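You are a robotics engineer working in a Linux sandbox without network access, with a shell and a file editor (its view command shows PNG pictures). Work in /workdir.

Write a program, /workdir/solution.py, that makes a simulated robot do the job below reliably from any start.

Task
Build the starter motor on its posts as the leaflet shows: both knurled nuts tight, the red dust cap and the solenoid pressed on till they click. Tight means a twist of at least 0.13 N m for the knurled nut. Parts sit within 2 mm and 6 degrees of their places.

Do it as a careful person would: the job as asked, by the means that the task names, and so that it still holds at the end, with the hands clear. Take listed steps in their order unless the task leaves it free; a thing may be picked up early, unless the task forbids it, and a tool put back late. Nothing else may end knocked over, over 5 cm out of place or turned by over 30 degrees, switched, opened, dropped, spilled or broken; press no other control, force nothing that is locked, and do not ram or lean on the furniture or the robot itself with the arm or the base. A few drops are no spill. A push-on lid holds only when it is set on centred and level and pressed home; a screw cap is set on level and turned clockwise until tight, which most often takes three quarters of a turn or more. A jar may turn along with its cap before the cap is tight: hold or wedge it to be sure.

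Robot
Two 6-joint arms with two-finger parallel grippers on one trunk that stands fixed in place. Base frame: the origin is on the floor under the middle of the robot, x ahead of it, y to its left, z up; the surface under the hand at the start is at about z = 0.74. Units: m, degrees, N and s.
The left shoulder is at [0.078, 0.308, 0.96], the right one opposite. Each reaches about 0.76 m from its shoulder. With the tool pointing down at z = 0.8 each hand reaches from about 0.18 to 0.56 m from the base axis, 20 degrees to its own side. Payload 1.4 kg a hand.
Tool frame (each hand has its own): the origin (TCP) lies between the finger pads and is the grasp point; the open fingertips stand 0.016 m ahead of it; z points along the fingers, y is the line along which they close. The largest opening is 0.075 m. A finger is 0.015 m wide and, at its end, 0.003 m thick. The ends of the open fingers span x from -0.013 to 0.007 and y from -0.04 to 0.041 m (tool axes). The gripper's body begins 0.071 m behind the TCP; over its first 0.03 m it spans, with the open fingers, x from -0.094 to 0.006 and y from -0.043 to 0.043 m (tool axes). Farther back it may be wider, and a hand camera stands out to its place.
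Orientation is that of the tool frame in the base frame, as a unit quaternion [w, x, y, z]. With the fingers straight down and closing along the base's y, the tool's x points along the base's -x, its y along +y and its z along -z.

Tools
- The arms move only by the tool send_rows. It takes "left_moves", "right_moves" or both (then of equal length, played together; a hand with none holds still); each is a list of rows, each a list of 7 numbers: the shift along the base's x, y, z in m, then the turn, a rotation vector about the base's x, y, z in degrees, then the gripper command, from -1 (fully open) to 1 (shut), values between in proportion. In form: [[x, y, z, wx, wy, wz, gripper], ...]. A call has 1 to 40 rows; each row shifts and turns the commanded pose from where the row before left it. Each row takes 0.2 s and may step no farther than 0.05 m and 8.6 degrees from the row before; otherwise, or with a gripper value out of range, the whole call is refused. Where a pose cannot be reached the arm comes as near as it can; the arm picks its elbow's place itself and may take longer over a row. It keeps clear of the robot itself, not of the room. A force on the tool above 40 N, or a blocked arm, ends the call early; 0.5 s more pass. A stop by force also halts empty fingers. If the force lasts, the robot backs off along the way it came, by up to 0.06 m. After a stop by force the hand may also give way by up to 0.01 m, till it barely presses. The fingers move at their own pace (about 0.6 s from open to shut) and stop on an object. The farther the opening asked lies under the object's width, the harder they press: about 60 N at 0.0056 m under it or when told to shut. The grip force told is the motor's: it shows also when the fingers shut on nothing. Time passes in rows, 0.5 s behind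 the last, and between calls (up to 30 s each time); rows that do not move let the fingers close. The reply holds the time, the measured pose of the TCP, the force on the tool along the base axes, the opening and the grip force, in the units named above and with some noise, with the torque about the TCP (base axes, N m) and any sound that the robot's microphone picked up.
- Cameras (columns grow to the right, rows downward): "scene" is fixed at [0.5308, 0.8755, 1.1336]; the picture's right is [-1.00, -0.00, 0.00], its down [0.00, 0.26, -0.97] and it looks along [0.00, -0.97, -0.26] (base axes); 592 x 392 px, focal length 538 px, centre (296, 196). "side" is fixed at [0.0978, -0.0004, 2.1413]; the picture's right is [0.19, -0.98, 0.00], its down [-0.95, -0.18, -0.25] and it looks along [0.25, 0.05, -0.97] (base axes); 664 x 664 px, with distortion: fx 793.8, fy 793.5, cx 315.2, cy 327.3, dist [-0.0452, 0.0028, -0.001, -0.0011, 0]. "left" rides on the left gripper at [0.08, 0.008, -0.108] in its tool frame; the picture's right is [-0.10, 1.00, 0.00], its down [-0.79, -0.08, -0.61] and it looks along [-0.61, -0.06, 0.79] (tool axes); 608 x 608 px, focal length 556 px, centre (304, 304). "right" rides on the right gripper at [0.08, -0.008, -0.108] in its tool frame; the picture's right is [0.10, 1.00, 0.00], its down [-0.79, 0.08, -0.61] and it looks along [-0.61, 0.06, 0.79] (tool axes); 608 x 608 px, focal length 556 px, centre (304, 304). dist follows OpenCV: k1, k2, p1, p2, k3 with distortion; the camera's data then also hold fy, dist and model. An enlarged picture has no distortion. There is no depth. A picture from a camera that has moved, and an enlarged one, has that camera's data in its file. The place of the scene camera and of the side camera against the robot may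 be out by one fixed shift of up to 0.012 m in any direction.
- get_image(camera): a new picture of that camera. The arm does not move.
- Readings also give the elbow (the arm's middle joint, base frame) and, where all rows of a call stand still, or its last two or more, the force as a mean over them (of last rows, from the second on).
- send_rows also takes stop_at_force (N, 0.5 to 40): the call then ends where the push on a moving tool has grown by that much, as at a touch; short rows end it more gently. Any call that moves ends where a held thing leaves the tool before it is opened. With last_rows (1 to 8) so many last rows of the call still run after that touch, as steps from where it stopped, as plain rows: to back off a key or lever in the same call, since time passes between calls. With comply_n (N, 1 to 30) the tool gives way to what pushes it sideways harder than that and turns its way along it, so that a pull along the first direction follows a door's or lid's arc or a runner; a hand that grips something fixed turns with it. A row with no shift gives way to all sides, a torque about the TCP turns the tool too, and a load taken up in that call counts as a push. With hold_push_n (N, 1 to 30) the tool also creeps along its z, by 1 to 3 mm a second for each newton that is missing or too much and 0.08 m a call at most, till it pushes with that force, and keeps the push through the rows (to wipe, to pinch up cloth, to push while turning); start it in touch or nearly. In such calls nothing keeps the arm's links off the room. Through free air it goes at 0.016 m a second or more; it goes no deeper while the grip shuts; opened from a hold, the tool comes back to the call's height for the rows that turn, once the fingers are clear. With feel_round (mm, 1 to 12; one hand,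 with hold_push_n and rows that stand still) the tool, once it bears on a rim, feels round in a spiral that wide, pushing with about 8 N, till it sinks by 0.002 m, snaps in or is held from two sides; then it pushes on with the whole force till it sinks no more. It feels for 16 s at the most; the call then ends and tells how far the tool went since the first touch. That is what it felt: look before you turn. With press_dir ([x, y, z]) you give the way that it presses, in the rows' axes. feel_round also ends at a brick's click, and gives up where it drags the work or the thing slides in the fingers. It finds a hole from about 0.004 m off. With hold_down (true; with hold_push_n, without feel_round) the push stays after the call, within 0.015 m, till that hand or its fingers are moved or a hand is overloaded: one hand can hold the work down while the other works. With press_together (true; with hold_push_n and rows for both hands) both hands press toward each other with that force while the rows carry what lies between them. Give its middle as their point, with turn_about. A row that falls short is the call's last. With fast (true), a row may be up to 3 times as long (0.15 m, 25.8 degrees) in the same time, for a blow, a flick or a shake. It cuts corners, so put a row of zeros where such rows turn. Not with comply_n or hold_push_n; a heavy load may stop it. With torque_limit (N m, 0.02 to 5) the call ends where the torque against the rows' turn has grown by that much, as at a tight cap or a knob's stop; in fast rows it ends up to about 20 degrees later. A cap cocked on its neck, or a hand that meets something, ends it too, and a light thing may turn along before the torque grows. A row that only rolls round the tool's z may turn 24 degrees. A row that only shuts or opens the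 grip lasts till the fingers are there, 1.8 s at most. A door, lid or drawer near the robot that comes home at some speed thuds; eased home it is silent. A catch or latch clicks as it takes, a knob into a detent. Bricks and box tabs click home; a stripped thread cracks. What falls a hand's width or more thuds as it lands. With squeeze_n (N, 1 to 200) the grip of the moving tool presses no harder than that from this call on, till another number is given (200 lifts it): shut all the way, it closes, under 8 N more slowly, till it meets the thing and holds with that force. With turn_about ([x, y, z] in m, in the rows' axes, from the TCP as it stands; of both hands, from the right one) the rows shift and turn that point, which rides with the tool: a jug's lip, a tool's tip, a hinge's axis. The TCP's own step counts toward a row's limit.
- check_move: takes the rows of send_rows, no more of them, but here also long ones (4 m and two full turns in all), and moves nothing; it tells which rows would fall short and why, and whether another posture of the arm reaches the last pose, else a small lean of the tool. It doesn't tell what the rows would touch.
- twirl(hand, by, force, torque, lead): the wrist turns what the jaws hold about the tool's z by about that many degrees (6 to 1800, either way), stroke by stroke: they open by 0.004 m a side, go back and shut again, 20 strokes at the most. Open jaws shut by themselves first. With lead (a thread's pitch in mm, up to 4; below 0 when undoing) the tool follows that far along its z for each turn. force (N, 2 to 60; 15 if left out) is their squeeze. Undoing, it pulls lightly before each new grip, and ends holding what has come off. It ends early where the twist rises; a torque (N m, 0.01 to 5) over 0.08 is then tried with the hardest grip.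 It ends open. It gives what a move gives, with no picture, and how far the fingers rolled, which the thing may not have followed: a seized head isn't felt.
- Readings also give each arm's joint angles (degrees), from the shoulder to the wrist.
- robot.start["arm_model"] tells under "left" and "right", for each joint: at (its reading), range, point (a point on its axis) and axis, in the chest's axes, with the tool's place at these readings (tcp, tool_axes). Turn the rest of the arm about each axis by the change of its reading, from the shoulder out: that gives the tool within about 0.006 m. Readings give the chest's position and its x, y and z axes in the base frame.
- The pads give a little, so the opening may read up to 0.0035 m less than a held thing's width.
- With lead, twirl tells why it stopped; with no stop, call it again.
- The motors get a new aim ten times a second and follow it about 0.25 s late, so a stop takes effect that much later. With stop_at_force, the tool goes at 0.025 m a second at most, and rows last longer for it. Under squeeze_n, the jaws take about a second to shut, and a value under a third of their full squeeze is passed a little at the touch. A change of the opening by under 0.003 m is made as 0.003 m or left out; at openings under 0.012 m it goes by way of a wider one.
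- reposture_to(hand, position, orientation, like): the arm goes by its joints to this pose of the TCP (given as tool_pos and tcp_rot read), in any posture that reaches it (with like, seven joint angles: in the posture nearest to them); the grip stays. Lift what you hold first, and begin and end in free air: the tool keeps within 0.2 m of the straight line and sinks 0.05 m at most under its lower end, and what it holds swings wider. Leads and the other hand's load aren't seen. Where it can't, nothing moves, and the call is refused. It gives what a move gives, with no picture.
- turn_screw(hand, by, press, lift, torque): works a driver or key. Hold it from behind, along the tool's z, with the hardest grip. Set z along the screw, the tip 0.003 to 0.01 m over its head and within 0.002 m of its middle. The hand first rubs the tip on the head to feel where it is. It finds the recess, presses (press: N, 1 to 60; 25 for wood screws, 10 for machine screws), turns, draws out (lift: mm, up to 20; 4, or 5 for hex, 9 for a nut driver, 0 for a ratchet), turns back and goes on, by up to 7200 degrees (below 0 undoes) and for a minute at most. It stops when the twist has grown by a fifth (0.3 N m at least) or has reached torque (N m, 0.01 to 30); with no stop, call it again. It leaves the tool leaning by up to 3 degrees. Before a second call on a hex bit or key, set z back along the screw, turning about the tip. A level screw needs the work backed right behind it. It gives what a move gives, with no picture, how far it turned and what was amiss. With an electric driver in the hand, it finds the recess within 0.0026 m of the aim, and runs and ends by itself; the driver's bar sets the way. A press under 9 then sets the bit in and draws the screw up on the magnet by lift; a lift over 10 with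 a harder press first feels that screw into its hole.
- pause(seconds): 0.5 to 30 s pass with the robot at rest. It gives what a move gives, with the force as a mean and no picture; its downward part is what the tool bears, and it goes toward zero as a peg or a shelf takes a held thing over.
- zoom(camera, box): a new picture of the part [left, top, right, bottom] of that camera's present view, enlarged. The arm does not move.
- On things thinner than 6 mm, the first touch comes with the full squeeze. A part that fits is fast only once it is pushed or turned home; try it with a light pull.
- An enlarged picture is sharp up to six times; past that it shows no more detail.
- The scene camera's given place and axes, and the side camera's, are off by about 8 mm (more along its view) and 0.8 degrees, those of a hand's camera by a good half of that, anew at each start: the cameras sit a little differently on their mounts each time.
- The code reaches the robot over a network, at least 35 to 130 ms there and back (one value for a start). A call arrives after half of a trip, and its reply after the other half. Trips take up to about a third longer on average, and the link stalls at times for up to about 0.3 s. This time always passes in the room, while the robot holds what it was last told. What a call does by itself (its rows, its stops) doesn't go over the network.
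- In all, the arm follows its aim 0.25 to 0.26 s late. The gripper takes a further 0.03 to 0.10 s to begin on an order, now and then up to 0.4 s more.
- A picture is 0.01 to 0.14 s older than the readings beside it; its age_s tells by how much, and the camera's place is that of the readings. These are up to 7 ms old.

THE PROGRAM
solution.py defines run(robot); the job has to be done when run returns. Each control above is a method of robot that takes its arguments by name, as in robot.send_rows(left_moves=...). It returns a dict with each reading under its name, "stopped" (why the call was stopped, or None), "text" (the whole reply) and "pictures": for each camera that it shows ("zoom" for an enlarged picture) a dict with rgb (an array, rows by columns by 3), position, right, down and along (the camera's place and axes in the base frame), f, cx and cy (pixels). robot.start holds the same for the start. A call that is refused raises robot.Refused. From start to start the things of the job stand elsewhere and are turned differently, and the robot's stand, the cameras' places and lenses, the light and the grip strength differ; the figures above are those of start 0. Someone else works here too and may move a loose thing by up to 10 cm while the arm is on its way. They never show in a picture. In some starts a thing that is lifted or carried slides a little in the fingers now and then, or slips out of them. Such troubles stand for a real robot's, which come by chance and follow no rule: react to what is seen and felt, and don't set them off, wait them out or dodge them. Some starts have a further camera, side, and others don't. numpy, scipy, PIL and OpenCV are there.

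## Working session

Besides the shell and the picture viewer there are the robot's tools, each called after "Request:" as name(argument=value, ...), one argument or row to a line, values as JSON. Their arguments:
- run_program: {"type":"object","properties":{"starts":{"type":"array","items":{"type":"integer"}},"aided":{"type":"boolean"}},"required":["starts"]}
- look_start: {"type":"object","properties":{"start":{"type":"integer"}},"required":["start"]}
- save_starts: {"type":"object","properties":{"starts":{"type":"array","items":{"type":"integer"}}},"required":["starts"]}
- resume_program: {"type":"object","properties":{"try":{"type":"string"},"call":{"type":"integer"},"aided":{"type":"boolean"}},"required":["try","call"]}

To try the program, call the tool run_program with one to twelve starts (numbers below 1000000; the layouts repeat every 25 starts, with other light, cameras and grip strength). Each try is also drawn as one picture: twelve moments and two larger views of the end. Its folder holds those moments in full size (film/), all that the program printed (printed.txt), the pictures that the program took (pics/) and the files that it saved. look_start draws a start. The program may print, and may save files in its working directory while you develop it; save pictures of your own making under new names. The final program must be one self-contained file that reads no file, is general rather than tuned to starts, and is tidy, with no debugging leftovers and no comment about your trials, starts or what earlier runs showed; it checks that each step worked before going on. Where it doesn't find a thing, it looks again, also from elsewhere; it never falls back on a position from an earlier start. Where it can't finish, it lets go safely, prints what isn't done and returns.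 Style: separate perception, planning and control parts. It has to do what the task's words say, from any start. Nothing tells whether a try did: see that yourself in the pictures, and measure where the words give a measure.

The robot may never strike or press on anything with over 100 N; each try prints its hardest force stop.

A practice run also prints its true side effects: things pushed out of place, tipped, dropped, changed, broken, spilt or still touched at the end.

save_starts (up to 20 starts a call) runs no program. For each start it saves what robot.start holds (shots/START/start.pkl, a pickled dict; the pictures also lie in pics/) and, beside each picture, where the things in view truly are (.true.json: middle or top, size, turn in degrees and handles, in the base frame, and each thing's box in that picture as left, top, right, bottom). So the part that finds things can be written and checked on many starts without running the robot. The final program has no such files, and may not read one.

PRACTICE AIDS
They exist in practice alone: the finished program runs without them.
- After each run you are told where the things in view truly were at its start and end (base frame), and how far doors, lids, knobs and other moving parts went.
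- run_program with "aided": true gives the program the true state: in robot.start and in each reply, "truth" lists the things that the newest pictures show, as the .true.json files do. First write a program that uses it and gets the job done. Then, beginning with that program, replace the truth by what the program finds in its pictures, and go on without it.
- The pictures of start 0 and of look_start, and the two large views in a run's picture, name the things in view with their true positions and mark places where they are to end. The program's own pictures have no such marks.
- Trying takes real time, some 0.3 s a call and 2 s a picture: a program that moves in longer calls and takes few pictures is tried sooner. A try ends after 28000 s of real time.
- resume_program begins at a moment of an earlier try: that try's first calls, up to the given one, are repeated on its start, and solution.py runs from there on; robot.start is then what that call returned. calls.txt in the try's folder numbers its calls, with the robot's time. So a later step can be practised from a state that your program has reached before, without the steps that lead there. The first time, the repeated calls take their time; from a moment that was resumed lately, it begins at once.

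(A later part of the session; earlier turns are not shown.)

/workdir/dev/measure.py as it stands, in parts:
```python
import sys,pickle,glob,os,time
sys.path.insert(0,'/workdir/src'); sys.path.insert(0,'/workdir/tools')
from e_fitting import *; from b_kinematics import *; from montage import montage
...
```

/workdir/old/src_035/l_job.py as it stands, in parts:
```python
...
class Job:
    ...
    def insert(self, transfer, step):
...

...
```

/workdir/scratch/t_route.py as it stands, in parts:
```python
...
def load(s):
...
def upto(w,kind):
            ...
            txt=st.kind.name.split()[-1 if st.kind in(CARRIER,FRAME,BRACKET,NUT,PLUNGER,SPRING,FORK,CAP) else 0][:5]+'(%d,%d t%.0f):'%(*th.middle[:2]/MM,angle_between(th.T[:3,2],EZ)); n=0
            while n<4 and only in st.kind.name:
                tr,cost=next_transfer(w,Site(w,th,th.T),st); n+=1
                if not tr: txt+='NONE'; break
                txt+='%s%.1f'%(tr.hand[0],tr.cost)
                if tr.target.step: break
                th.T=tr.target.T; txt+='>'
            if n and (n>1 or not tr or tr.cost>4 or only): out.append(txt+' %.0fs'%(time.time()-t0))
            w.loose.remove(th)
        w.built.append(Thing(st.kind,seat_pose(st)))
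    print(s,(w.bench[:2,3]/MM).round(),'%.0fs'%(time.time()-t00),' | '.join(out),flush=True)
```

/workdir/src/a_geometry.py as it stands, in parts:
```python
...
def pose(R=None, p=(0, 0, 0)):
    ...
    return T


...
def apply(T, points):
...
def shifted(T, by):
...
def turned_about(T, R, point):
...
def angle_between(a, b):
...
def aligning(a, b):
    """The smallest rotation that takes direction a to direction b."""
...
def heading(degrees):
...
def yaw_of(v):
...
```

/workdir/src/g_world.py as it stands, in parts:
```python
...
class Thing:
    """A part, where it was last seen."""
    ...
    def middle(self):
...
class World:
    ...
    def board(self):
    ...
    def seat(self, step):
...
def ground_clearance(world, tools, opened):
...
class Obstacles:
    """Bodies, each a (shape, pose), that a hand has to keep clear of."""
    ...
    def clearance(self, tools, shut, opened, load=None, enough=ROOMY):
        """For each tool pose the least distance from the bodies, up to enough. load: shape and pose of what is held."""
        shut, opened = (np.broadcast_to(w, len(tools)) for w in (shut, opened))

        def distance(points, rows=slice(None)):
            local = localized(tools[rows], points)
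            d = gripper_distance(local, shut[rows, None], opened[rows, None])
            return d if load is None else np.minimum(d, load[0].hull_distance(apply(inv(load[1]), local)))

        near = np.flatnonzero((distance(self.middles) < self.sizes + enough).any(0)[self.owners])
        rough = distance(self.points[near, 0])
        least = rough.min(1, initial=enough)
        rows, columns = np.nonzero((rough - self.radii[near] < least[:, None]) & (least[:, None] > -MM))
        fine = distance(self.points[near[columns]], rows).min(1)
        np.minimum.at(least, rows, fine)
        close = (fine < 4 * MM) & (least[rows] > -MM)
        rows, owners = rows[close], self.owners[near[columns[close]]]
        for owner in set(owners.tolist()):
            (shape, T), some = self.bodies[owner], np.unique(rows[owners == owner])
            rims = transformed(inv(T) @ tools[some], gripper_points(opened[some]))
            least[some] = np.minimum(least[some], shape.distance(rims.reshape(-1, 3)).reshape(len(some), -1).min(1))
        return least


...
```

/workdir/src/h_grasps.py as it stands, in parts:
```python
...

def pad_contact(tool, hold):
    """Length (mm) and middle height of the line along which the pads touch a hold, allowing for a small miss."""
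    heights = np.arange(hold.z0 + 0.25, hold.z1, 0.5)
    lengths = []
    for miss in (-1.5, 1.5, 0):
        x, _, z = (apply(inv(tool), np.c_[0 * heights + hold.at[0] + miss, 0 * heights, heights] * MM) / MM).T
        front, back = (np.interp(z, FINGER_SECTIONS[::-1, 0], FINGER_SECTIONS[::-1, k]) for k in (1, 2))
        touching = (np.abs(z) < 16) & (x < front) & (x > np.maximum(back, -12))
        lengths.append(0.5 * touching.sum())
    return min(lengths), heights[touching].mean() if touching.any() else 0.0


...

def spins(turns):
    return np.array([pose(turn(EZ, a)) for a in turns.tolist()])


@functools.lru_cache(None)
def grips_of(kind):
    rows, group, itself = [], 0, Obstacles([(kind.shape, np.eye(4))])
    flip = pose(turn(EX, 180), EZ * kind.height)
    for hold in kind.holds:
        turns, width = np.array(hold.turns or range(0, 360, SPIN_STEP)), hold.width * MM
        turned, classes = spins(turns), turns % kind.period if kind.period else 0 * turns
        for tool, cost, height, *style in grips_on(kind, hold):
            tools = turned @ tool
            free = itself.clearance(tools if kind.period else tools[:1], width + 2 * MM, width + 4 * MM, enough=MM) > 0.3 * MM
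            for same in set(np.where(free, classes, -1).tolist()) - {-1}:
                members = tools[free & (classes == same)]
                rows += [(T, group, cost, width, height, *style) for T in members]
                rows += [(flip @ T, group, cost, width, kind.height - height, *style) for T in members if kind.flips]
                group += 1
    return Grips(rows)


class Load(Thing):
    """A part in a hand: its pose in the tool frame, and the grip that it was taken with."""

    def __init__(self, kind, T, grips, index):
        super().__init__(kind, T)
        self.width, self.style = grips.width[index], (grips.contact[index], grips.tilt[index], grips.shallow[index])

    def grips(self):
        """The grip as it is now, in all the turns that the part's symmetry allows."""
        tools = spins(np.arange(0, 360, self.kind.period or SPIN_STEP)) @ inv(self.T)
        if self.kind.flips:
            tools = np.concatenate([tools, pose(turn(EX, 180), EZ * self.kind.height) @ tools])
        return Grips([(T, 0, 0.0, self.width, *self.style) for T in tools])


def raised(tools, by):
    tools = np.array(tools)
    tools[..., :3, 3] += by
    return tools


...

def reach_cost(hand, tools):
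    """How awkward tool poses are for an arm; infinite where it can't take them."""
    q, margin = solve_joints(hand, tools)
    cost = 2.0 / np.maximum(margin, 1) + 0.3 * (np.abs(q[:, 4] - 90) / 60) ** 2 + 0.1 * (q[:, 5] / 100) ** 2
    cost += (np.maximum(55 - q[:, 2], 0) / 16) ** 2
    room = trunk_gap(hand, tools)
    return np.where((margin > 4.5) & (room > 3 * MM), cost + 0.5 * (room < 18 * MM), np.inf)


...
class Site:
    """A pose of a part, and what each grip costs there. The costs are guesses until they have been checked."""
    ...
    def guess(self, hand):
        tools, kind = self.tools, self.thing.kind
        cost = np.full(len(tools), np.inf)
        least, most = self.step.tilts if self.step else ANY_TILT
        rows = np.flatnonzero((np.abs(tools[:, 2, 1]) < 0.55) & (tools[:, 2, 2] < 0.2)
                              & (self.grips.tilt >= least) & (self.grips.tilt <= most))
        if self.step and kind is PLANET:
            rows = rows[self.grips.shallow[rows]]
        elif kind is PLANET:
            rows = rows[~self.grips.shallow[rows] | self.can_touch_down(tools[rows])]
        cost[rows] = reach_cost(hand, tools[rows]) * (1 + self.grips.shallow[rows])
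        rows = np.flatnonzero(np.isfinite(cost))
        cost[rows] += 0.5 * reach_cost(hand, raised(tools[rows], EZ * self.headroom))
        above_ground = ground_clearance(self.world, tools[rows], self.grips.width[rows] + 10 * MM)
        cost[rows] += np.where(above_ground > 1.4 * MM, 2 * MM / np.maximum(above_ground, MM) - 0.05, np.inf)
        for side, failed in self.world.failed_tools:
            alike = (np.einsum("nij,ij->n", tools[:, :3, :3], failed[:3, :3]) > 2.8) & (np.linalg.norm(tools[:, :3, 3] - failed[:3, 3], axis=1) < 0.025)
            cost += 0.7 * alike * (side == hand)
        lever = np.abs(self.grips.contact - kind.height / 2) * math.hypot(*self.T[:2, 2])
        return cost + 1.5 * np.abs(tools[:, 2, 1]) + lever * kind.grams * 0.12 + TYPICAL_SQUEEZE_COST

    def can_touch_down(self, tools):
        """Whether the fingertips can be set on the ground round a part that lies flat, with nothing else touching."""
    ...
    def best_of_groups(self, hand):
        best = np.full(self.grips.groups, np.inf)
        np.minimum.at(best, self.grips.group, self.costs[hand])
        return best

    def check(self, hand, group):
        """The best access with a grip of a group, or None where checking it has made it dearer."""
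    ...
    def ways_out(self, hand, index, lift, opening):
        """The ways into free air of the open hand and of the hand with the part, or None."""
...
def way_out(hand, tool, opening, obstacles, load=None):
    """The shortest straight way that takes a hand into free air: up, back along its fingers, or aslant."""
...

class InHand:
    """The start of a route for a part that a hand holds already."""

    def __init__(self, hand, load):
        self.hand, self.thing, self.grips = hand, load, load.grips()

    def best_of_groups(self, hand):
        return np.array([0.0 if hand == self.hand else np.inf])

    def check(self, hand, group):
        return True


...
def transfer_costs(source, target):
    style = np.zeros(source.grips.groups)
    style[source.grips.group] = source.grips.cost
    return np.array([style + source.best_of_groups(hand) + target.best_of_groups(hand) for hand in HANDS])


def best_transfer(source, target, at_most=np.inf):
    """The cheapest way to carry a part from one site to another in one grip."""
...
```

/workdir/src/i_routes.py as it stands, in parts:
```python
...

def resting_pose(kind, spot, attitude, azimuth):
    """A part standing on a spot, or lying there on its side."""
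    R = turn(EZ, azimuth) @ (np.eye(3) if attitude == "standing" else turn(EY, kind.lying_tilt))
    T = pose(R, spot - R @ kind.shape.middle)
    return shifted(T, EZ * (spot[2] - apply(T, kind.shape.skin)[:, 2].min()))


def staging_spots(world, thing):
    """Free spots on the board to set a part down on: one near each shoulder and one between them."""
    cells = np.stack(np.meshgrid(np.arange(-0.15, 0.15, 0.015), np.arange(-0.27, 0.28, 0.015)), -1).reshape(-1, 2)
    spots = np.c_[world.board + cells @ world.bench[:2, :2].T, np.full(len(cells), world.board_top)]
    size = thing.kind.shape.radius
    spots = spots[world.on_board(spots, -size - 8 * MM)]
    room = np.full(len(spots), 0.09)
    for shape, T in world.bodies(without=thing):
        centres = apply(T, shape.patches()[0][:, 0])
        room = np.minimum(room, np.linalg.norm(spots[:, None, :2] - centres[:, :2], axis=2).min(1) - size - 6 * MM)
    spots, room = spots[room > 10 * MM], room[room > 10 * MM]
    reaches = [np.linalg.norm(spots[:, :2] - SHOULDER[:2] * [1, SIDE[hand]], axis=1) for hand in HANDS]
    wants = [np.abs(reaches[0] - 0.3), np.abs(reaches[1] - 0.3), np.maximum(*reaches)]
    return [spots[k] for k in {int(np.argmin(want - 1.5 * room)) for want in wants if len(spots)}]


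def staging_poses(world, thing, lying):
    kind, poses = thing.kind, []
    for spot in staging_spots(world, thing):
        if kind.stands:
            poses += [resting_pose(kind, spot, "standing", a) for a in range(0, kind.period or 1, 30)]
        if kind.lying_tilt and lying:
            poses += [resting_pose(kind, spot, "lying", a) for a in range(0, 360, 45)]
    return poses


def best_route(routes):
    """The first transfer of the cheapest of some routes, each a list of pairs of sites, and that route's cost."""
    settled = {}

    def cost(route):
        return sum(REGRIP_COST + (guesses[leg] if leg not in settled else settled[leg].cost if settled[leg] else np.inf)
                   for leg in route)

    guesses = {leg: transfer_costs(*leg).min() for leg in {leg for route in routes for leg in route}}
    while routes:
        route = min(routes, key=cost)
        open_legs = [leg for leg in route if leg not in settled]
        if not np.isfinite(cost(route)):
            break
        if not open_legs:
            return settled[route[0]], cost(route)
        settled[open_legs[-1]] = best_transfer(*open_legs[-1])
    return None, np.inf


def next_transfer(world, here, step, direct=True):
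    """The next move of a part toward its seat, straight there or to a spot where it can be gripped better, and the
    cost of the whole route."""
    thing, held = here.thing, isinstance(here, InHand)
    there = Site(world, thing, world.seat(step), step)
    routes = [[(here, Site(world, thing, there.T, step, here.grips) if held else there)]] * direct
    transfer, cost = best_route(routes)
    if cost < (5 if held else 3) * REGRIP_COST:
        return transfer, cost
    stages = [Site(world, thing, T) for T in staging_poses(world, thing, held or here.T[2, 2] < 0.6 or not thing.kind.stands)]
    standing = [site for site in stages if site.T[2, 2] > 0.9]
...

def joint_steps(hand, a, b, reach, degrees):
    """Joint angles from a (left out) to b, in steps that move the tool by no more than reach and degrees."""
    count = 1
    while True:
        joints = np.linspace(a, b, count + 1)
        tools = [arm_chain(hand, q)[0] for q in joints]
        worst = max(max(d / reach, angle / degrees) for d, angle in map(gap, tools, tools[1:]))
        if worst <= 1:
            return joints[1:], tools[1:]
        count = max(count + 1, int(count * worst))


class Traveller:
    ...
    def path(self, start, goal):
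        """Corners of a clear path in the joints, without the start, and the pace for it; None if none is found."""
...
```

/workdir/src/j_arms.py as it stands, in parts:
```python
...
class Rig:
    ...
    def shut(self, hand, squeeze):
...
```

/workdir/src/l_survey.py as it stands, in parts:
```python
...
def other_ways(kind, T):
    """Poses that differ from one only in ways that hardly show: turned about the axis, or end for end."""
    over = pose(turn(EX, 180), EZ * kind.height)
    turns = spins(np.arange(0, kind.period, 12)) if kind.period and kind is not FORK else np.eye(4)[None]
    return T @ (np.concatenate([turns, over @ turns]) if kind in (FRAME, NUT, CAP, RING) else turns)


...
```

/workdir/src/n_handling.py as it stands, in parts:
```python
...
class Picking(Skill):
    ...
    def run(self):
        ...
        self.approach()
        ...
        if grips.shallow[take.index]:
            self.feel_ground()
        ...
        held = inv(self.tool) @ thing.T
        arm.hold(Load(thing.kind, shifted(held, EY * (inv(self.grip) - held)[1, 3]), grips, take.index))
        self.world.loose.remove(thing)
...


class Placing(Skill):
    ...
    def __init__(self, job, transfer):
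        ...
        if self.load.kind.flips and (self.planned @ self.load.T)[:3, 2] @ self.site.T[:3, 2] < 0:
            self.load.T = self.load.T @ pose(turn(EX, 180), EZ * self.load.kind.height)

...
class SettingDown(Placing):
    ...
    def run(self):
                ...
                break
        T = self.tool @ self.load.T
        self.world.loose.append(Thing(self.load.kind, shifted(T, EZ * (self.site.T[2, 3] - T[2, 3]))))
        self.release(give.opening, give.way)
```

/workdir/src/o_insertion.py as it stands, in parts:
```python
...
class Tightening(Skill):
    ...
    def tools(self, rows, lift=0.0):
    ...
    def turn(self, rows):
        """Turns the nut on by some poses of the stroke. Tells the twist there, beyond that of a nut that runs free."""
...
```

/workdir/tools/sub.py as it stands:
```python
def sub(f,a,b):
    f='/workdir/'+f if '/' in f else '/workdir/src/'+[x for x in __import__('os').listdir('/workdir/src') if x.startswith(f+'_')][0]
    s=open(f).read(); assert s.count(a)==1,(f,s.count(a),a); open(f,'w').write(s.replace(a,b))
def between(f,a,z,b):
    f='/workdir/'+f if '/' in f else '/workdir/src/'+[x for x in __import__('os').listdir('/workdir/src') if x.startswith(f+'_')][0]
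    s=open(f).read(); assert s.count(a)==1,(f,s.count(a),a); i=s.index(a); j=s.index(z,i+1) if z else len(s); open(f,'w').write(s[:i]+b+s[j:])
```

```bash
cd /workdir/scratch; sleep 45; cat a.txt; cat ../src/b_kinematics.py | sed -n 1,89p
```

```text
from a_geometry import *

HANDS = ("left", "right")
SIDE = {"left": 1.0, "right": -1.0}
SHOULDER = np.array([0.06, 0.3, 0.96])
SHOULDER_OUT, UPPER_ARM, FOREARM, FOREARM_BEND, WRIST_LINK = 0.02, 0.264, 0.25224, 13.76, 0.074
WRIST_IN_TOOL = np.array([-0.044, 0.0, -0.1663])
HAND_MASS_AT, SAG_PER_METRE = np.array([-0.04, 0, -0.12]), np.array([0, 1.27, 0.7, 3.2, 3.4, 0])
JOINT_LOW = np.array([-148.0, -88.0, 2.0, -88.0, 2.0, -118.0])
JOINT_HIGH = np.array([173.0, 118.0, 175.0, 88.0, 178.0, 118.0])
# How each arm truly stands, against where its readings and orders take it to stand. The calibration keeps this up.
AS_READ = np.eye(4)
ARM_STANDS = {hand: AS_READ for hand in HANDS}


def arm_chain(hand, q, stand=None):
    """Tool pose, and a point on the axis and the axis of each of the six joints."""
    side, stand = SIDE[hand], ARM_STANDS[hand] if stand is None else stand
    out = heading(-side * q[0])
    normal = cross(EZ, out)

    def leaning(degrees):
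        return out * math.sin(math.radians(degrees)) + EZ * math.cos(math.radians(degrees))

    base = SHOULDER * [1, side, 1]
    shoulder = base + SHOULDER_OUT * out
    elbow = shoulder + UPPER_ARM * leaning(q[1])
    wrist = elbow + FOREARM * leaning(q[1] + q[2] - FOREARM_BEND)
    link = leaning(q[1] + q[2] + q[3])
    hinge = wrist + WRIST_LINK * link
    hinge_axis = side * cross(link, normal)
    R = turn(hinge_axis, q[4] - 90) @ np.column_stack([cross(normal, link), normal, link])
    roll_axis = -side * R[:, 2]
    R = turn(roll_axis, q[5]) @ R
    points = np.array([base, shoulder, elbow, wrist, hinge, hinge])
    axes = np.array([-side * EZ, normal, normal, normal, hinge_axis, roll_axis])
    return stand @ pose(R, hinge - R @ WRIST_IN_TOOL), apply(stand, points), axes @ stand[:3, :3].T


def solve_joints(hand, poses):
    """Joint angles for tool poses (n, 4, 4), and by how many degrees each stays inside the joints' ranges."""
    poses = inv(ARM_STANDS[hand]) @ np.asarray(poses).reshape(-1, 4, 4)
    side = SIDE[hand]
    x, z = poses[:, :3, 0], poses[:, :3, 2]
    hinge = poses[:, :3, 3] + poses[:, :3, :3] @ WRIST_IN_TOOL - SHOULDER * [1, side, 1]
    yaw = np.arctan2(hinge[:, 1], hinge[:, 0])
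    c, s, zero = np.cos(yaw), np.sin(yaw), np.zeros(len(yaw))
    out, normal = np.stack([c, s, zero], 1), np.stack([-s, c, zero], 1)
    pitch = np.arctan2((z * out).sum(1), z[:, 2]) % (2 * np.pi)
    swing = np.arcsin(np.clip((z * normal).sum(1), -1, 1))
    x0 = out * np.cos(pitch)[:, None] - EZ * np.sin(pitch)[:, None]
    roll = np.arctan2((np.cross(x0, x) * z).sum(1), (x0 * x).sum(1))
    r = np.hypot(hinge[:, 0], hinge[:, 1]) - SHOULDER_OUT - WRIST_LINK * np.sin(pitch)
    h = hinge[:, 2] - WRIST_LINK * np.cos(pitch)
    reach = np.hypot(r, h)
    bend = np.arccos(np.clip((reach ** 2 - UPPER_ARM ** 2 - FOREARM ** 2) / (2 * UPPER_ARM * FOREARM), -1, 1))
    lift = np.arctan2(r, h) - np.arctan2(FOREARM * np.sin(bend), UPPER_ARM + FOREARM * np.cos(bend))
    q = np.degrees(np.stack([-side * yaw, lift, bend, pitch - lift - bend, side * swing, -side * roll], 1))
    q += [0, 0, FOREARM_BEND, -FOREARM_BEND, 90, 0]
    margin = np.minimum(q - JOINT_LOW, JOINT_HIGH - q).min(1)
    return q, np.minimum(margin, (UPPER_ARM + FOREARM - reach) / MM)


def jacobian(hand, q, point):
    """Shift of a point that rides with the tool, and the tool's turn (radians), for a degree of each joint."""
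    _, points, axes = arm_chain(hand, q)
    return np.vstack([np.cross(axes, point - points).T, axes.T]) * math.pi / 180


def sag(hand, q):
    """By how many degrees the links bend at each joint under the weight of the hand."""
    tool, points, axes = arm_chain(hand, q, AS_READ)
    levers = apply(tool, HAND_MASS_AT) - points
    return SAG_PER_METRE * (axes[:, 1] * levers[:, 0] - axes[:, 0] * levers[:, 1])


def tool_reading(reply, hand):
    w, x, y, z = reply[hand + "_tcp_rot"]
    return pose(Rotation.from_quat([x, y, z, w]).as_matrix(), reply[hand + "_tool_pos"])


def joint_reading(reply, hand):
    """The joint angles of a reply, refined with its reading of the tool's pose."""
    q, read = np.delete(np.array(reply[hand + "_joint angles"], float), 2), tool_reading(reply, hand)
    tool = arm_chain(hand, q, AS_READ)[0]
    weights = np.repeat([1 / (0.1 * MM), 1 / 1e-3], 3)
    miss = np.r_[read[:3, 3] - tool[:3, 3], rotvec(read[:3, :3] @ tool[:3, :3].T)] * weights
    rates = jacobian(hand, q, apply(ARM_STANDS[hand], tool[:3, 3])) * weights[:, None]
    return q + np.linalg.solve(rates.T @ rates + np.eye(6) / 0.04 ** 2, rates.T @ miss)
```

```bash
cd /workdir/scratch; ls -la a.txt w0.pkl w1.pkl 2>&1; ps aux | grep t_route | head -3; export OMP_NUM_THREADS=1; /usr/bin/time -v timeout 300 python3 t_route.py 0 2>&1 | grep -v "^\s" ; echo rc $?
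```

```text
ls: cannot access 'w0.pkl': No such file or directory
ls: cannot access 'w1.pkl': No such file or directory
-rw-r--r-- 1 agent agent 0 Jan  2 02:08 a.txt
agent    10076  0.0  0.0   4320  2644 ?        S    02:18   0:00 grep t_route
bash: line 569: /usr/bin/time: No such file or directory
rc 0
```

```bash
cd /workdir/scratch; sed -i 's/^    print(s,(w.bench/    import resource; print(resource.getrusage(0).ru_maxrss\/\/1000,"MB",end=" "); print(s,(w.bench/' t_route.py; export OMP_NUM_THREADS=1; (ulimit -v 2000000; timeout 400 python3 t_route.py 0 2>&1 | tail -22)
```

```text
Traceback (most recent call last):
  File "/workdir/scratch/t_route.py", line 20, in <module>
    tr,cost=next_transfer(w,Site(w,th,th.T),st); n+=1
                            ~~~~^^^^^^^^^^^
  File "/workdir/src/h_grasps.py", line 140, in __init__
    self.costs = {hand: self.guess(hand) for hand in HANDS}
                        ~~~~~~~~~~^^^^^^
  File "/workdir/src/h_grasps.py", line 151, in guess
    rows = rows[~self.grips.shallow[rows] | self.can_touch_down(tools[rows])]
                                            ~~~~~~~~~~~~~~~~~~~^^^^^^^^^^^^^
  File "/workdir/src/h_grasps.py", line 173, in can_touch_down
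    return free.all(1) & (self.others.clearance(raised(tools, -np.outer(sink, EZ)), 16 * MM, 30 * MM, enough=3 * MM) > 2 * MM)
                          ~~~~~~~~~~~~~~~~~~~~~^^^^^^^^^^^^^^^^^^^^^^^^^^^^^^^^^^^^^^^^^^^^^^^^^^^^^^^^^^^^^^^^^^^^^
  File "/workdir/src/g_world.py", line 165, in clearance
    rough = distance(self.points[near, 0])
  File "/workdir/src/g_world.py", line 161, in distance
    d = gripper_distance(local, shut[rows, None], opened[rows, None])
  File "/workdir/src/g_world.py", line 102, in gripper_distance
    finger = box_distance(np.maximum(x - front, 0.75 * (back - x)),
                          ~~~~~~~~~~^^^^^^^^^^^^^^^^^^^^^^^^^^^^^^
numpy._core._exceptions._ArrayMemoryError: Unable to allocate 123. MiB for an array with shape (9480, 1704) and data type float64
```

```bash
cd /workdir; cat > /tmp/e6.py <<'EOF'
import sys; sys.path.insert(0,'/workdir/tools')
from sub import *
sub('h','''            rows = rows[self.grips.shallow[rows]]
        elif kind is PLANET:
            rows = rows[~self.grips.shallow[rows] | self.can_touch_down(tools[rows])]
        cost[rows] = reach_cost(hand, tools[rows]) * (1 + self.grips.shallow[rows])
''','''            rows = rows[self.grips.shallow[rows]]
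        cost[rows] = reach_cost(hand, tools[rows]) * (1 + self.grips.shallow[rows])
        if not self.step:
            rows = np.flatnonzero(np.isfinite(cost) & self.grips.shallow)
            cost[rows[~self.can_touch_down(tools[rows])]] = np.inf
''')
EOF
python3 /tmp/e6.py; cat > scratch/t_why.py <<'EOF'
"""why no route: t_why.py S kind [index]"""
from t_route import *
w=load(int(sys.argv[1])); kind=[k for k in KINDS if sys.argv[2] in k.name][0]; st,th=upto(w,kind)
if len(sys.argv)>3: th=[t for t in w.loose if t.kind is kind][int(sys.argv[3])]
print(kind.name,(th.middle/MM).round(),'axis',th.T[:3,2],'x',th.T[:3,0],'board',((th.middle[:2]-w.board)/MM).round(),'near',[(t.kind.name,round(np.linalg.norm(t.middle-th.middle)/MM)) for t in w.loose if t is not th and np.linalg.norm(t.middle-th.middle)<.11],'leaflet',(w.leaflet[:3,3]/MM).round(),'grips',len(grips_of(kind).tools),grips_of(kind).groups)
for name,S in (('here',Site(w,th,th.T)),('there',Site(w,th,w.seat(st),st))):
    for h in HANDS:
        T=S.tools; a=(np.abs(T[:,2,1])<.55)&(T[:,2,2]<.2); b=a&np.isfinite(reach_cost(h,T)); c=b&np.isfinite(reach_cost(h,raised(T,EZ*S.headroom))); d=np.isfinite(S.costs[h])
        ok=[]
        for g in np.argsort(S.best_of_groups(h))[:60]:
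            while np.isfinite(S.best_of_groups(h)[g]):
                r=S.check(h,g)
                if r: ok.append((int(S.grips.tilt[r.index]),round(float(r.cost),1))); break
        print(name,h,'attitude',a.sum(),'reach',b.sum(),'head',c.sum(),'ground',d.sum(),'checked',len(ok),sorted(dict(ok[::-1]).items()))
EOF
cd scratch; export OMP_NUM_THREADS=1; (for a in "6 fork" "7 solenoid" "15 frame"; do python3 t_why.py $a; done > a.txt 2>&1 &  for a in "9 planet.g" "15 solenoid"; do python3 t_why.py $a; done > b.txt 2>&1; wait); cat a.txt b.txt | cut -c1-260
```

```text
shift fork [602. 145. 759.] axis [-0. -0.  1.] x [ 0.01 -1.    0.  ] board [146.  51.] near [] leaflet [704.  84. 740.] grips 1396 1396
here left attitude 1163 reach 126 head 126 ground 39 checked 0 []
here right attitude 1163 reach 25 head 25 ground 0 checked 0 []
there left attitude 1163 reach 424 head 404 ground 377 checked 2 [(10, 1.3)]
there right attitude 1163 reach 282 head 282 ground 196 checked 4 [(30, 1.3), (40, 1.3)]
solenoid plunger [586. -96. 762.] axis [0. 0. 1.] x [1.   0.01 0.  ] board [178. -87.] near [('solenoid', 99)] leaflet [669.  17. 740.] grips 9360 390
here left attitude 7320 reach 646 head 643 ground 107 checked 18 [(40, 3.4), (50, 0.6), (60, 0.8)]
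here right attitude 7320 reach 1074 head 1056 ground 382 checked 40 [(-30, 2.9), (20, 3.7), (30, 0.5), (40, 0.5), (50, 0.5), (60, 0.7)]
there left attitude 7320 reach 2236 head 2146 ground 2035 checked 20 [(20, 1.2), (30, 0.6), (40, 0.5), (50, 0.5), (60, 0.7)]
there right attitude 7320 reach 2495 head 2433 ground 2343 checked 30 [(10, 1.0), (20, 0.8), (30, 0.3), (40, 0.2), (50, 0.2)]
field frame [710. 133. 769.] axis [ 1.   -0.05  0.  ] x [0.05 0.98 0.18] board [204.  40.] near [] leaflet [773.  84. 739.] grips 7142 7142
here left attitude 1245 reach 48 head 47 ground 47 checked 13 [(130, 2.5), (140, 1.8)]
here right attitude 1245 reach 0 head 0 ground 0 checked 0 []
there left attitude 5246 reach 1390 head 872 ground 839 checked 51 [(30, 0.2), (40, 0.9), (50, 0.2), (60, 0.2)]
there right attitude 5246 reach 664 head 493 ground 414 checked 20 [(50, 0.4), (60, 0.2)]
Traceback (most recent call last):
  File "/workdir/scratch/t_why.py", line 3, in <module>
    w=load(int(sys.argv[1])); kind=[k for k in KINDS if sys.argv[2] in k.name][0]; st,th=upto(w,kind)
                                   ~~~~~~~~~~~~~~~~~~~~~~~~~~~~~~~~~~~~~~~~~~~^^^
IndexError: list index out of range
solenoid plunger [326. -38. 761.] axis [ 0. -0.  1.] x [ 1.   -0.02  0.  ] board [-179. -131.] near [] leaflet [773.  84. 739.] grips 9360 390
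here left attitude 7320 reach 2108 head 2101 ground 1381 checked 60 [(-20, 0.7), (-10, 0.6), (0, 0.6), (10, 0.5), (20, 0.5), (30, 0.5), (40, 0.5), (50, 0.6), (60, 0.6)]
here right attitude 7320 reach 2457 head 2446 ground 1551 checked 60 [(-20, 0.7), (-10, 0.6), (0, 0.5), (10, 0.5), (20, 0.5), (30, 0.5), (40, 0.6), (50, 0.6)]
there left attitude 7320 reach 2158 head 2080 ground 1932 checked 23 [(20, 1.2), (30, 0.5), (40, 0.4), (50, 0.4), (60, 0.5)]
there right attitude 7320 reach 1249 head 1204 ground 1016 checked 33 [(30, 0.3), (40, 0.1), (50, 0.1), (60, 0.2), (70, 0.2)]
```

```bash
cd /workdir/scratch; sed -i "s/kind=\[k for k in KINDS if sys.argv\[2\] in k.name\]\[0\]/kind=globals()[sys.argv[2].upper()]/" t_why.py; export OMP_NUM_THREADS=1; (for a in "7 solenoid" "15 solenoid" "15 planet 2"; do python3 t_why.py $a; done > a.txt 2>&1 &  for a in "9 planet 0" "9 planet 1" "9 planet 2"; do python3 t_why.py $a | grep -v there; done > b.txt 2>&1; wait); cat a.txt b.txt | cut -c1-260
```

```text
solenoid [ 584. -195.  760.] axis [-0.15  0.99  0.  ] x [-0.99 -0.15  0.01] board [ 176. -186.] near [] leaflet [669.  17. 740.] grips 7548 3774
here left attitude 1686 reach 50 head 50 ground 0 checked 0 []
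here right attitude 1686 reach 457 head 457 ground 0 checked 0 []
there left attitude 5556 reach 1536 head 1305 ground 1260 checked 0 []
there right attitude 5556 reach 1713 head 1567 ground 1538 checked 3 [(40, 0.3)]
solenoid [640. -61. 772.] axis [0.89 0.46 0.  ] x [-0.46  0.89  0.02] board [ 134. -154.] near [] leaflet [773.  84. 739.] grips 7548 3774
here left attitude 1686 reach 71 head 70 ground 3 checked 3 [(-100, 5.0)]
here right attitude 1686 reach 141 head 140 ground 66 checked 60 [(120, 2.2), (130, 0.7), (140, 0.7)]
there left attitude 5556 reach 1496 head 1242 ground 1181 checked 0 []
there right attitude 5556 reach 912 head 807 ground 715 checked 28 [(40, 0.3), (50, 0.2), (60, 0.2)]
planet gear [350.  20. 747.] axis [-1.   -0.02  0.  ] x [ 0. -0. -1.] board [-155.  -73.] near [('solenoid plunger', 64), ('knurled nut', 78), ('return spring', 71)] leaflet [773.  84. 739.] grips 15648 326
here left attitude 3600 reach 988 head 988 ground 2 checked 2 [(-60, 2.5), (120, 2.0)]
here right attitude 3600 reach 979 head 975 ground 2 checked 2 [(-60, 2.0), (120, 2.0)]
there left attitude 9480 reach 2418 head 2355 ground 32 checked 3 [(-35, 1.8), (-30, 1.8), (-25, 1.9)]
there right attitude 9480 reach 1185 head 1177 ground 0 checked 0 []
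planet gear [618. -88. 744.] axis [0. 0. 1.] x [1.   0.01 0.  ] board [ 171. -125.] near [('knurled nut', 52), ('planet gear', 84), ('return spring', 48)] leaflet [718.  70. 740.] grips 15648 326
here left attitude 9480 reach 798 head 798 ground 10 checked 2 [(-130, 2.5), (50, 2.2)]
here right attitude 9480 reach 1082 head 1075 ground 38 checked 10 [(-130, 0.9), (30, 1.5), (40, 1.0), (50, 0.9)]
planet gear [582. -13. 756.] axis [-0.  0.  1.] x [ 1.    0.02 -0.  ] board [135. -49.] near [('field frame', 97), ('knurled nut', 90), ('planet gear', 84)] leaflet [718.  70. 740.] grips 15648 326
here left attitude 9480 reach 1116 head 1116 ground 70 checked 0 []
here right attitude 9480 reach 1144 head 1144 ground 72 checked 0 []
planet gear [ 252. -170.  744.] axis [0. 0. 1.] x [ 0.99 -0.12 -0.  ] board [-195. -206.] near [('solenoid', 98), ('solenoid plunger', 34)] leaflet [718.  70. 740.] grips 15648 326
here left attitude 9480 reach 1008 head 1008 ground 116 checked 16 [(-130, 1.7), (10, 1.0), (20, 1.7), (30, 1.7), (40, 1.8), (50, 1.6)]
here right attitude 9480 reach 2122 head 2073 ground 258 checked 29 [(-130, 2.9), (-30, 1.6), (-25, 1.1), (-20, 1.1), (-15, 1.1), (-10, 0.9), (0, 0.9), (10, 0.9), (20, 1.1), (30, 1.5), (40, 1.6), (50, 2.7)]
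```

```bash
cd /workdir/scratch; cat > t_why2.py <<'EOF'
"""what blocks the picks: t_why2.py S kind [index]"""
from t_route import *
from collections import Counter
w=load(int(sys.argv[1])); kind=globals()[sys.argv[2].upper()]; st,th=upto(w,kind)
if len(sys.argv)>3: th=[t for t in w.loose if t.kind is kind][int(sys.argv[3])]
NAME={id(k.shape):k.name for k in KINDS}|{id(HOUSING):'housing',id(HOLDERS):'holders',id(LEAFLET):'leaflet',id(MOUNT):'mount'}
S=Site(w,th,th.T); obs=[(NAME[id(b[0])],Obstacles([b])) for b in S.others.bodies]
for h in HANDS:
    rows=np.flatnonzero(np.isfinite(S.costs[h])); C=Counter()
    if not len(rows): continue
    W=S.grips.width[rows]; D=np.array([o.clearance(S.tools[rows],W,W+.01,enough=.02) for _,o in obs])
    for i,k in enumerate(rows):
        j=D[:,i].argmin(); why=obs[j][0] if D[j,i]<.0025 else 'free' if S.ways_out(h,k,0,W[i]+.01) else 'noway%d'%(way_out(h,S.tools[k],W[i]+.01,S.all) is None)
        C[int(S.grips.tilt[k]),why]+=1
    print(h,sorted(C.items()))
EOF
export OMP_NUM_THREADS=1; python3 t_why2.py 6 fork; python3 t_why2.py 9 planet 1; cat a.txt | head -0; (timeout 500 python3 t_route.py 0 1 2 > a.txt 2>&1 & timeout 500 python3 t_route.py 3 4 5 > b.txt 2>&1; wait); cat a.txt b.txt
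```

```text
left [((20, 'housing'), 7), ((30, 'housing'), 7), ((40, 'housing'), 7), ((50, 'end bracket'), 10), ((50, 'housing'), 8)]
left [((-130, 'field frame'), 13), ((-130, 'holders'), 3), ((-130, 'housing'), 8), ((30, 'holders'), 4), ((30, 'housing'), 2), ((30, 'ring gear'), 2), ((40, 'field frame'), 6), ((40, 'holders'), 2), ((40, 'housing'), 4), ((40, 'ring gear'), 2), ((50, 'field frame'), 13), ((50, 'holders'), 3), ((50, 'housing'), 8)]
right [((-130, 'field frame'), 1), ((-130, 'holders'), 15), ((-130, 'housing'), 8), ((30, 'holders'), 10), ((40, 'holders'), 10), ((40, 'housing'), 4), ((50, 'field frame'), 1), ((50, 'holders'), 15), ((50, 'housing'), 8)]
318 MB 0 [479.  10.] 43s pinio(492,-342 t90):r5.1 2s | fork(687,-175 t0):r1.9>r3.1 7s | plane(690,-76 t0):r4.8>l4.6 2s | plane(688,60 t0):l3.1>l3.8 1s | plane(368,127 t0):r4.2 0s | frame(719,211 t90):l2.6>r1.6 6s | solen(583,0 t90):NONE 5s
319 MB 1 [419.   4.] 22s fork(550,217 t0):l1.8>l2.7 5s | plane(535,-239 t0):r5.9 0s | plane(549,-278 t0):r4.8 0s | plane(604,-180 t90):NONE 1s
319 MB 2 [436.  51.] 23s plane(635,-81 t0):r2.8>l4.5 2s | plane(576,-95 t0):r5.5 0s | plane(289,125 t0):r5.8 1s | frame(635,295 t15):l1.7>l0.8 5s
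313 MB 3 [432. 152.] 51s plane(515,7 t0):l3.1>l3.7 5s | plane(588,107 t0):l3.3>l3.5 4s | plane(533,-76 t0):r2.8>l3.6 4s | sprin(631,229 t90):NONE 2s
313 MB 4 [414.  55.] 29s plane(366,-315 t0):r4.9 0s | plane(264,17 t0):l2.5>l3.7 3s | cap(423,-262 t180):r2.4>l1.7 12s
316 MB 5 [436.   2.] 25s fork(573,20 t0):r5.5 3s | plane(267,-101 t0):r4.8 0s | plane(569,77 t0):r2.9>l3.8 5s | plane(571,147 t0):NONE 3s | sprin(621,-19 t123):NONE 2s
```

```bash
cd /workdir; cp -r src old/src_0230; cat > /tmp/e7.py <<'EOF'
import sys; sys.path.insert(0,'/workdir/tools')
from sub import *
sub('g','''        shut, opened = (np.broadcast_to(w, len(tools)) for w in (shut, opened))
''','''        shut, opened = (np.broadcast_to(w, len(tools)) for w in (shut, opened))
        if len(tools) > 150:
            return np.concatenate([self.clearance(tools[k:k + 150], shut[k:k + 150], opened[k:k + 150], load, enough)
                                   for k in range(0, len(tools), 150)])
''')
between('h','def pad_contact','def raised(','''def spins(turns):
    poses = np.tile(np.eye(4), (len(turns), 1, 1))
    poses[:, :3, :3] = Rotation.from_euler("z", np.reshape(turns, (-1, 1)), degrees=True).as_matrix()
    return poses


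def symmetries(kind):
    """The motions that leave a part looking the same."""
    turns = spins(np.arange(0, 360, kind.period or SPIN_STEP))
    return np.concatenate([turns, end_for_end(kind) @ turns]) if kind.flips else turns


def end_for_end(kind):
    return pose(turn(EX, 180), EZ * kind.height)


# An aim of the tool at a hold is a row of: its turn about the part's axis, its tilt, a point of its pads (mm from their
# middle, and from their tips), and the height on the part (mm) that this point is put at.
def usual_aims(kind, hold):
    span = hold.z1 - hold.z0
    heights = np.arange(hold.z0 - 4, hold.z1 + 6, 1.5) if span < 15 else np.linspace(hold.z0 + 4, hold.z1 - 4, 6)
    turns = [a for a in hold.turns or range(0, 360, SPIN_STEP) if a < (kind.period or 1)]
    aims = list(itertools.product(turns, range(-130, 141, 10), [0], [5] + [13] * (span > 11), heights))
    if kind is PLANET:
        aims += itertools.product([0], range(-45, -9, 5), [-4.8], [0], [hold.z1 - 2.5])
    return np.array(aims, float)


def random_aims(hold, count):
    rng = np.random.default_rng(0)
    turns = rng.choice(hold.turns, count) if hold.turns else rng.uniform(0, 360, count)
    return np.c_[turns, rng.uniform((-180, -3, 2.5, hold.z0 - 2), (180, 2, 10, hold.z1 + 2), (count, 4))]


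def aimed_tools(hold, aims):
    """The poses of the tool, in the part's frame, for some aims at a hold."""
    turns, tilt, aside, depth, height = aims.T
    tools = np.tile(np.eye(4), (len(aims), 1, 1))
    tools[:, :3, :3] = Rotation.from_euler("y", 180 - tilt[:, None], degrees=True).as_matrix()
    tools[:, :3, 3] = (np.r_[hold.at, 0] + np.outer(height, EZ) - tools[:, :3, 0] * aside[:, None]
                       - tools[:, :3, 2] * (16 - depth[:, None])) * MM
    return spins(turns) @ tools


def pad_contact(hold, aims):
    """Length (mm) and middle height of the line along which the pads touch a hold, allowing for a small miss."""
    _, tilt, aside, depth, height = aims.T[..., None]
    heights, lengths = np.arange(hold.z0 + 0.25, hold.z1, 0.5), []
    sin, cos = np.sin(np.radians(tilt)), np.cos(np.radians(tilt))
    for miss in (-1.5, 1.5, 0):
        x, z = aside - miss * cos - (heights - height) * sin, 16 - depth + miss * sin - (heights - height) * cos
        front, back = (np.interp(z, FINGER_SECTIONS[::-1, 0], FINGER_SECTIONS[::-1, k]) for k in (1, 2))
        touching = (np.abs(z) < 16) & (x < front) & (x > np.maximum(back, -12))
        lengths.append(0.5 * touching.sum(1))
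    return np.min(lengths, 0), touching @ heights / np.maximum(touching.sum(1), 1)


# A way to hold a part: the tool's pose in the part's frame, its cost, the width and the height at which the pads bear,
# the tool's tilt, and whether only the corners of the fingers hold.
Grip = namedtuple("Grip", "tool cost width contact tilt shallow")


def grips_at(kind, hold, aims):
    """Those of some aims at a hold that give a good grip."""
    length, height = pad_contact(hold, aims)
    tools, width = aimed_tools(hold, aims), hold.width * MM
    good = length >= min(1.2 if kind is PLANET else 3.5 if kind.grams > 12 else 2.5, hold.z1 - hold.z0 - 0.8)
    if good.any():
        good[good] = Obstacles([(kind.shape, np.eye(4))]).clearance(tools[good], width + 2 * MM, width + 4 * MM, enough=MM) > 0.3 * MM
    _, tilt, _, depth, _ = aims.T
    cost = (1 + kind.grams / 140) * (2 / np.maximum(length, 1) - 0.08) + 0.15 * (depth < 10) + 0.4 * bool(hold.at[1] and not hold.turns)
    return [Grip(tools[k], cost[k], width, height[k] * MM, tilt[k], depth[k] == 0) for k in np.flatnonzero(good)]


class Grips:
    """Some grips on a kind of part, as arrays. Each makes a group with those that differ only by the part's symmetry."""

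    def __init__(self, kind, grips):
        motions = symmetries(kind)
        self.listed, self.groups, self.group = grips, len(grips), np.repeat(np.arange(len(grips)), len(motions))
        tools, self.cost, self.width, self.contact, self.tilt, self.shallow = (np.array(column)[self.group] for column in zip(*grips))
        self.tools = np.tile(motions, (len(grips), 1, 1)) @ tools


@functools.lru_cache(2)
def grips_of(kind):
    return Grips(kind, [grip for hold in kind.holds for grip in grips_at(kind, hold, usual_aims(kind, hold))])


class Load(Thing):
    """A part in a hand: its pose in the tool frame, and the grip that it was taken with."""

    def __init__(self, kind, T, grip):
        super().__init__(kind, T)
        self.grip, self.width = grip, grip.width

    def grips(self):
        """The grip as it is now."""
        return Grips(self.kind, [self.grip._replace(tool=inv(self.T), cost=0.0)])


''')
sub('n','[1, 3]), grips, take.index))','[1, 3]), grips.listed[grips.group[take.index]]))')
sub('n','self.load.T @ pose(turn(EX, 180), EZ * self.load.kind.height)','self.load.T @ end_for_end(self.load.kind)')
sub('l','''    over = pose(turn(EX, 180), EZ * kind.height)
''','')
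sub('l','over @ turns','end_for_end(kind) @ turns')
sub('h','''        best = np.full(self.grips.groups, np.inf)
        np.minimum.at(best, self.grips.group, self.costs[hand])
        return best
''','''        return self.costs[hand].reshape(self.grips.groups, -1).min(1)
''')
sub('h','''    style = np.zeros(source.grips.groups)
    style[source.grips.group] = source.grips.cost
''','''    style = source.grips.cost.reshape(source.grips.groups, -1)[:, 0]
''')
sub('h','''(np.abs(tools[:, 2, 1]) < 0.55) & (tools[:, 2, 2] < 0.2)
                              & (self''','''comes_from_above(tools) & (self''')
sub('h','def reach_cost(','''def comes_from_above(tools):
    return (np.abs(tools[:, 2, 1]) < 0.55) & (tools[:, 2, 2] < 0.2)


def reach_cost(''')
sub('h','''class InHand:''','''def spare_grips(site):
    """Grips for a loose part that is hard to get at: those of very many, drawn at random, that fit where it lies."""
    kind, fitting = site.thing.kind, []
    for hold in kind.holds:
        aims = random_aims(hold, 100000)
        tools = site.T @ aimed_tools(hold, aims)
        rows = np.flatnonzero(comes_from_above(tools))
        rows = rows[np.isfinite(np.minimum(*(reach_cost(hand, tools[rows]) for hand in HANDS)))][:9000]
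        rows = rows[ground_clearance(site.world, tools[rows], (hold.width + 10) * MM) > 1.4 * MM]
        if len(rows):
            rows = rows[site.others.clearance(tools[rows], hold.width * MM, (hold.width + 10) * MM, enough=3 * MM) > 2.5 * MM]
            fitting += grips_at(kind, hold, aims[rows[:400]]) if len(rows) else []
    return fitting and Grips(kind, fitting)


class InHand:''')
between('i','def resting_pose','def staging_spots','''def resting_pose(kind, spot, tilt, azimuth):
    """A part on a spot of the ground, its axis tilted toward a heading."""
    R = turn(EZ, azimuth) @ turn(EY, tilt)
    T = pose(R, spot - R @ kind.shape.middle)
    return shifted(T, EZ * (spot[2] - apply(T, kind.shape.skin)[:, 2].min()))


''')
between('i','def staging_poses','def joint_steps','''def staging_poses(world, thing, lying):
    """Poses to set a part down in, each with the pose in which it comes to rest. A squat part may be let go aslant."""
    kind, poses = thing.kind, []
    for spot in staging_spots(world, thing):
        if kind.stands:
            poses += [[resting_pose(kind, spot, 0, a)] * 2 for a in range(0, kind.period or 1, 30)]
        if kind.lying_tilt and lying:
            poses += [[resting_pose(kind, spot, kind.lying_tilt, a)] * 2 for a in range(0, 360, 45)]
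        if kind in (PLANET, NUT, CAP) and lying:
            poses += [[resting_pose(kind, spot, tilt, a) for tilt in (30, 0)] for a in range(0, 360, 45)]
    return poses


# A carry in one grip, from a source to a target. It leads on from the site where the part then rests.
Leg = namedtuple("Leg", "source target end")


def best_route(legs, starts, goals):
    """The first transfer of the cheapest chain of legs from one of some sites to one of some others, and its cost."""
    costs, settled = {leg: transfer_costs(leg.source, leg.target).min() for leg in legs}, {}
    while True:
        routes, live = {start: (0.0, []) for start in starts}, [leg for leg in legs if np.isfinite(costs[leg])]
        for leg in live * 4:
            so_far, route = routes.get(leg.source, (np.inf, None))
            if so_far + REGRIP_COST + costs[leg] < routes.get(leg.end, (np.inf,))[0]:
                routes[leg.end] = so_far + REGRIP_COST + costs[leg], route + [leg]
        cost, route = min((routes[goal] for goal in goals if goal in routes), key=lambda found: found[0], default=(np.inf, None))
        if route is None or all(leg in settled for leg in route):
            return route and settled[route[0]], cost
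        leg = next(leg for leg in route if leg not in settled)
        settled[leg] = best_transfer(leg.source, leg.target)
        costs[leg] = settled[leg].cost if settled[leg] else np.inf
        for other in live:
            if other not in settled and {other.source, other.target} & {leg.source, leg.target}:
                costs[other] = transfer_costs(other.source, other.target).min()


def legs_from(source, targets):
    """Legs from a source to some pairs of a site and the site that it leads on from, with the source's own grips."""
    return [Leg(source, site if site.grips is source.grips else Site(site.world, site.thing, site.T, site.step, source.grips), end)
            for site, end in targets if site is not source]


def next_transfer(world, here, step, direct=True):
    """The next move of a part toward its seat, straight there or to a spot where it can be gripped better, and the
    cost of the whole route."""
    thing, held = here.thing, isinstance(here, InHand)
    there = Site(world, thing, world.seat(step), step)
    legs = legs_from(here, [(there, there)] * direct)
    transfer, cost = best_route(legs, [here], [there])
    if cost < (5 if held else 3) * REGRIP_COST:
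        return transfer, cost
    stages = []
    for T, rest in staging_poses(world, thing, held or here.T[2, 2] < 0.6 or not thing.kind.stands):
        site = Site(world, thing, T)
        stages.append((site, next((end for _, end in stages if np.allclose(end.T, rest)), site)))
    legs += legs_from(here, stages)
    for end in dict.fromkeys(end for _, end in stages):
        legs += legs_from(end, [(there, there)] + stages * bool(end.T[2, 2] < 0.9))
    transfer, cost = best_route(legs, [here], [there])
    grips = not held and (transfer is None or transfer.take.cost > 2.5) and spare_grips(here)
    if grips:
        anyhow = Site(world, thing, thing.T, grips=grips)
        transfer, cost = best_route(legs + legs_from(anyhow, [(there, there)] + stages), [here, anyhow], [there])
    return transfer, cost


def way_down(world, here):
    """The cheapest way to set a part down anywhere on the board."""
    sites = [Site(world, here.thing, T, grips=here.grips) for T, rest in staging_poses(world, here.thing, True) if T is rest]
    return best_route([Leg(here, site, site) for site in sites], [here], sites)[0]


''')
sub('n','''        T = self.tool @ self.load.T
        self.world.loose.append(Thing(self.load.kind, shifted(T, EZ * (self.site.T[2, 3] - T[2, 3]))))
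''','''        self.world.loose.append(Thing(self.load.kind, come_to_rest(self.world, self.load.kind, self.tool @ self.load.T)))
''')
sub('i','''def staging_spots(''','''def come_to_rest(world, kind, T):
    """The pose that a part takes when it is let go on the board."""
    middle, axis = apply(T, kind.shape.middle), T[:3, 2]
    tilt = min((0, kind.lying_tilt, 180), key=lambda tilt: abs(tilt - angle_between(axis, EZ)))
    T = turned_about(T, aligning(axis, turn(EZ, yaw_of(axis)) @ turn(EY, tilt)[:, 2]), middle)
    return shifted(T, EZ * (world.board_top - apply(T, kind.shape.skin)[:, 2].min()))


def staging_spots(''')
sub('scratch/t_route.py','th.T=tr.target.T;','th.T=come_to_rest(w,th.kind,tr.target.T);')
sub('scratch/t_route.py',"txt+='%s%.1f'%(tr.hand[0],tr.cost)","txt+='%s%.1f'%(tr.hand[0],tr.cost)+'*'*(tr.source.grips is not grips_of(st.kind))")
sub('scratch/t_route.py',"while n<4","while n<5")
sub('scratch/t_route.py',"if n and (n>1 or not tr or tr.cost>4 or only)","if n and (n>1+(st.kind is PLANET) or not tr or tr.cost>4+2*(st.kind is PLANET) or only or '*' in txt)")
EOF
python3 /tmp/e7.py; cd scratch; cat > rt_all.sh <<'EOF'
export OMP_NUM_THREADS=1; python3 t_route.py ${1:-0 1 2 3 4 5} > a.txt 2>&1 & python3 t_route.py ${2:-6 7 9 10 14 15} > b.txt 2>&1; wait; cat a.txt b.txt
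EOF
time timeout 570 bash rt_all.sh
```

```text
406 MB 0 [479.  10.] 35s pinio(492,-342 t90):r5.1 2s | fork(687,-175 t0):r1.9>r3.1 4s | frame(719,211 t90):l2.6>r1.6 5s | solen(583,0 t90):l5.1*>r0.9 7s
420 MB 1 [419.   4.] 42s fork(550,217 t0):l1.8>l2.7 6s | plane(604,-180 t90):r3.9>l3.7>r3.8 16s
420 MB 2 [436.  51.] 31s frame(635,295 t15):l1.7>l0.8 7s
420 MB 3 [432. 152.] 36s sprin(631,229 t90):NONE 2s
420 MB 4 [414.  55.] 42s cap(423,-262 t180):r2.4>l1.7 12s
420 MB 5 [436.   2.] 31s fork(573,20 t0):r4.1* 6s | plane(571,147 t0):NONE 2s | sprin(621,-19 t123):NONE 2s
412 MB 6 [430. 109.] 42s fork(601,145 t0):l3.1*>l2.5 10s | ring(314,418 t173):l2.2>r1.9 5s | carri(474,-213 t76):r4.7 1s | solen(583,-224 t90):r3.7*>r2.6 8s
414 MB 7 [383.   6.] 34s solen(584,-195 t90):r5.0* 4s
454 MB 9 [423.  52.] 28s plane(582,-12 t0):NONE 2s | plung(264,-200 t90):r2.8>r1.7 5s
454 MB 10 [466.  53.] 32s frame(697,122 t90):l4.4>r1.7 4s
454 MB 14 [430. 104.] 41s ring(635,273 t0):l1.9>l2.5 4s | nut(277,-84 t180):l3.5>r2.0 10s
454 MB 15 [480. 108.] 34s fork(689,324 t0):l2.0>l2.6 4s | frame(709,132 t90):NONE 6s | solen(639,-60 t90):NONE 4s
real	3m38.953s
user	6m17.204s
sys	0m1.557s
```

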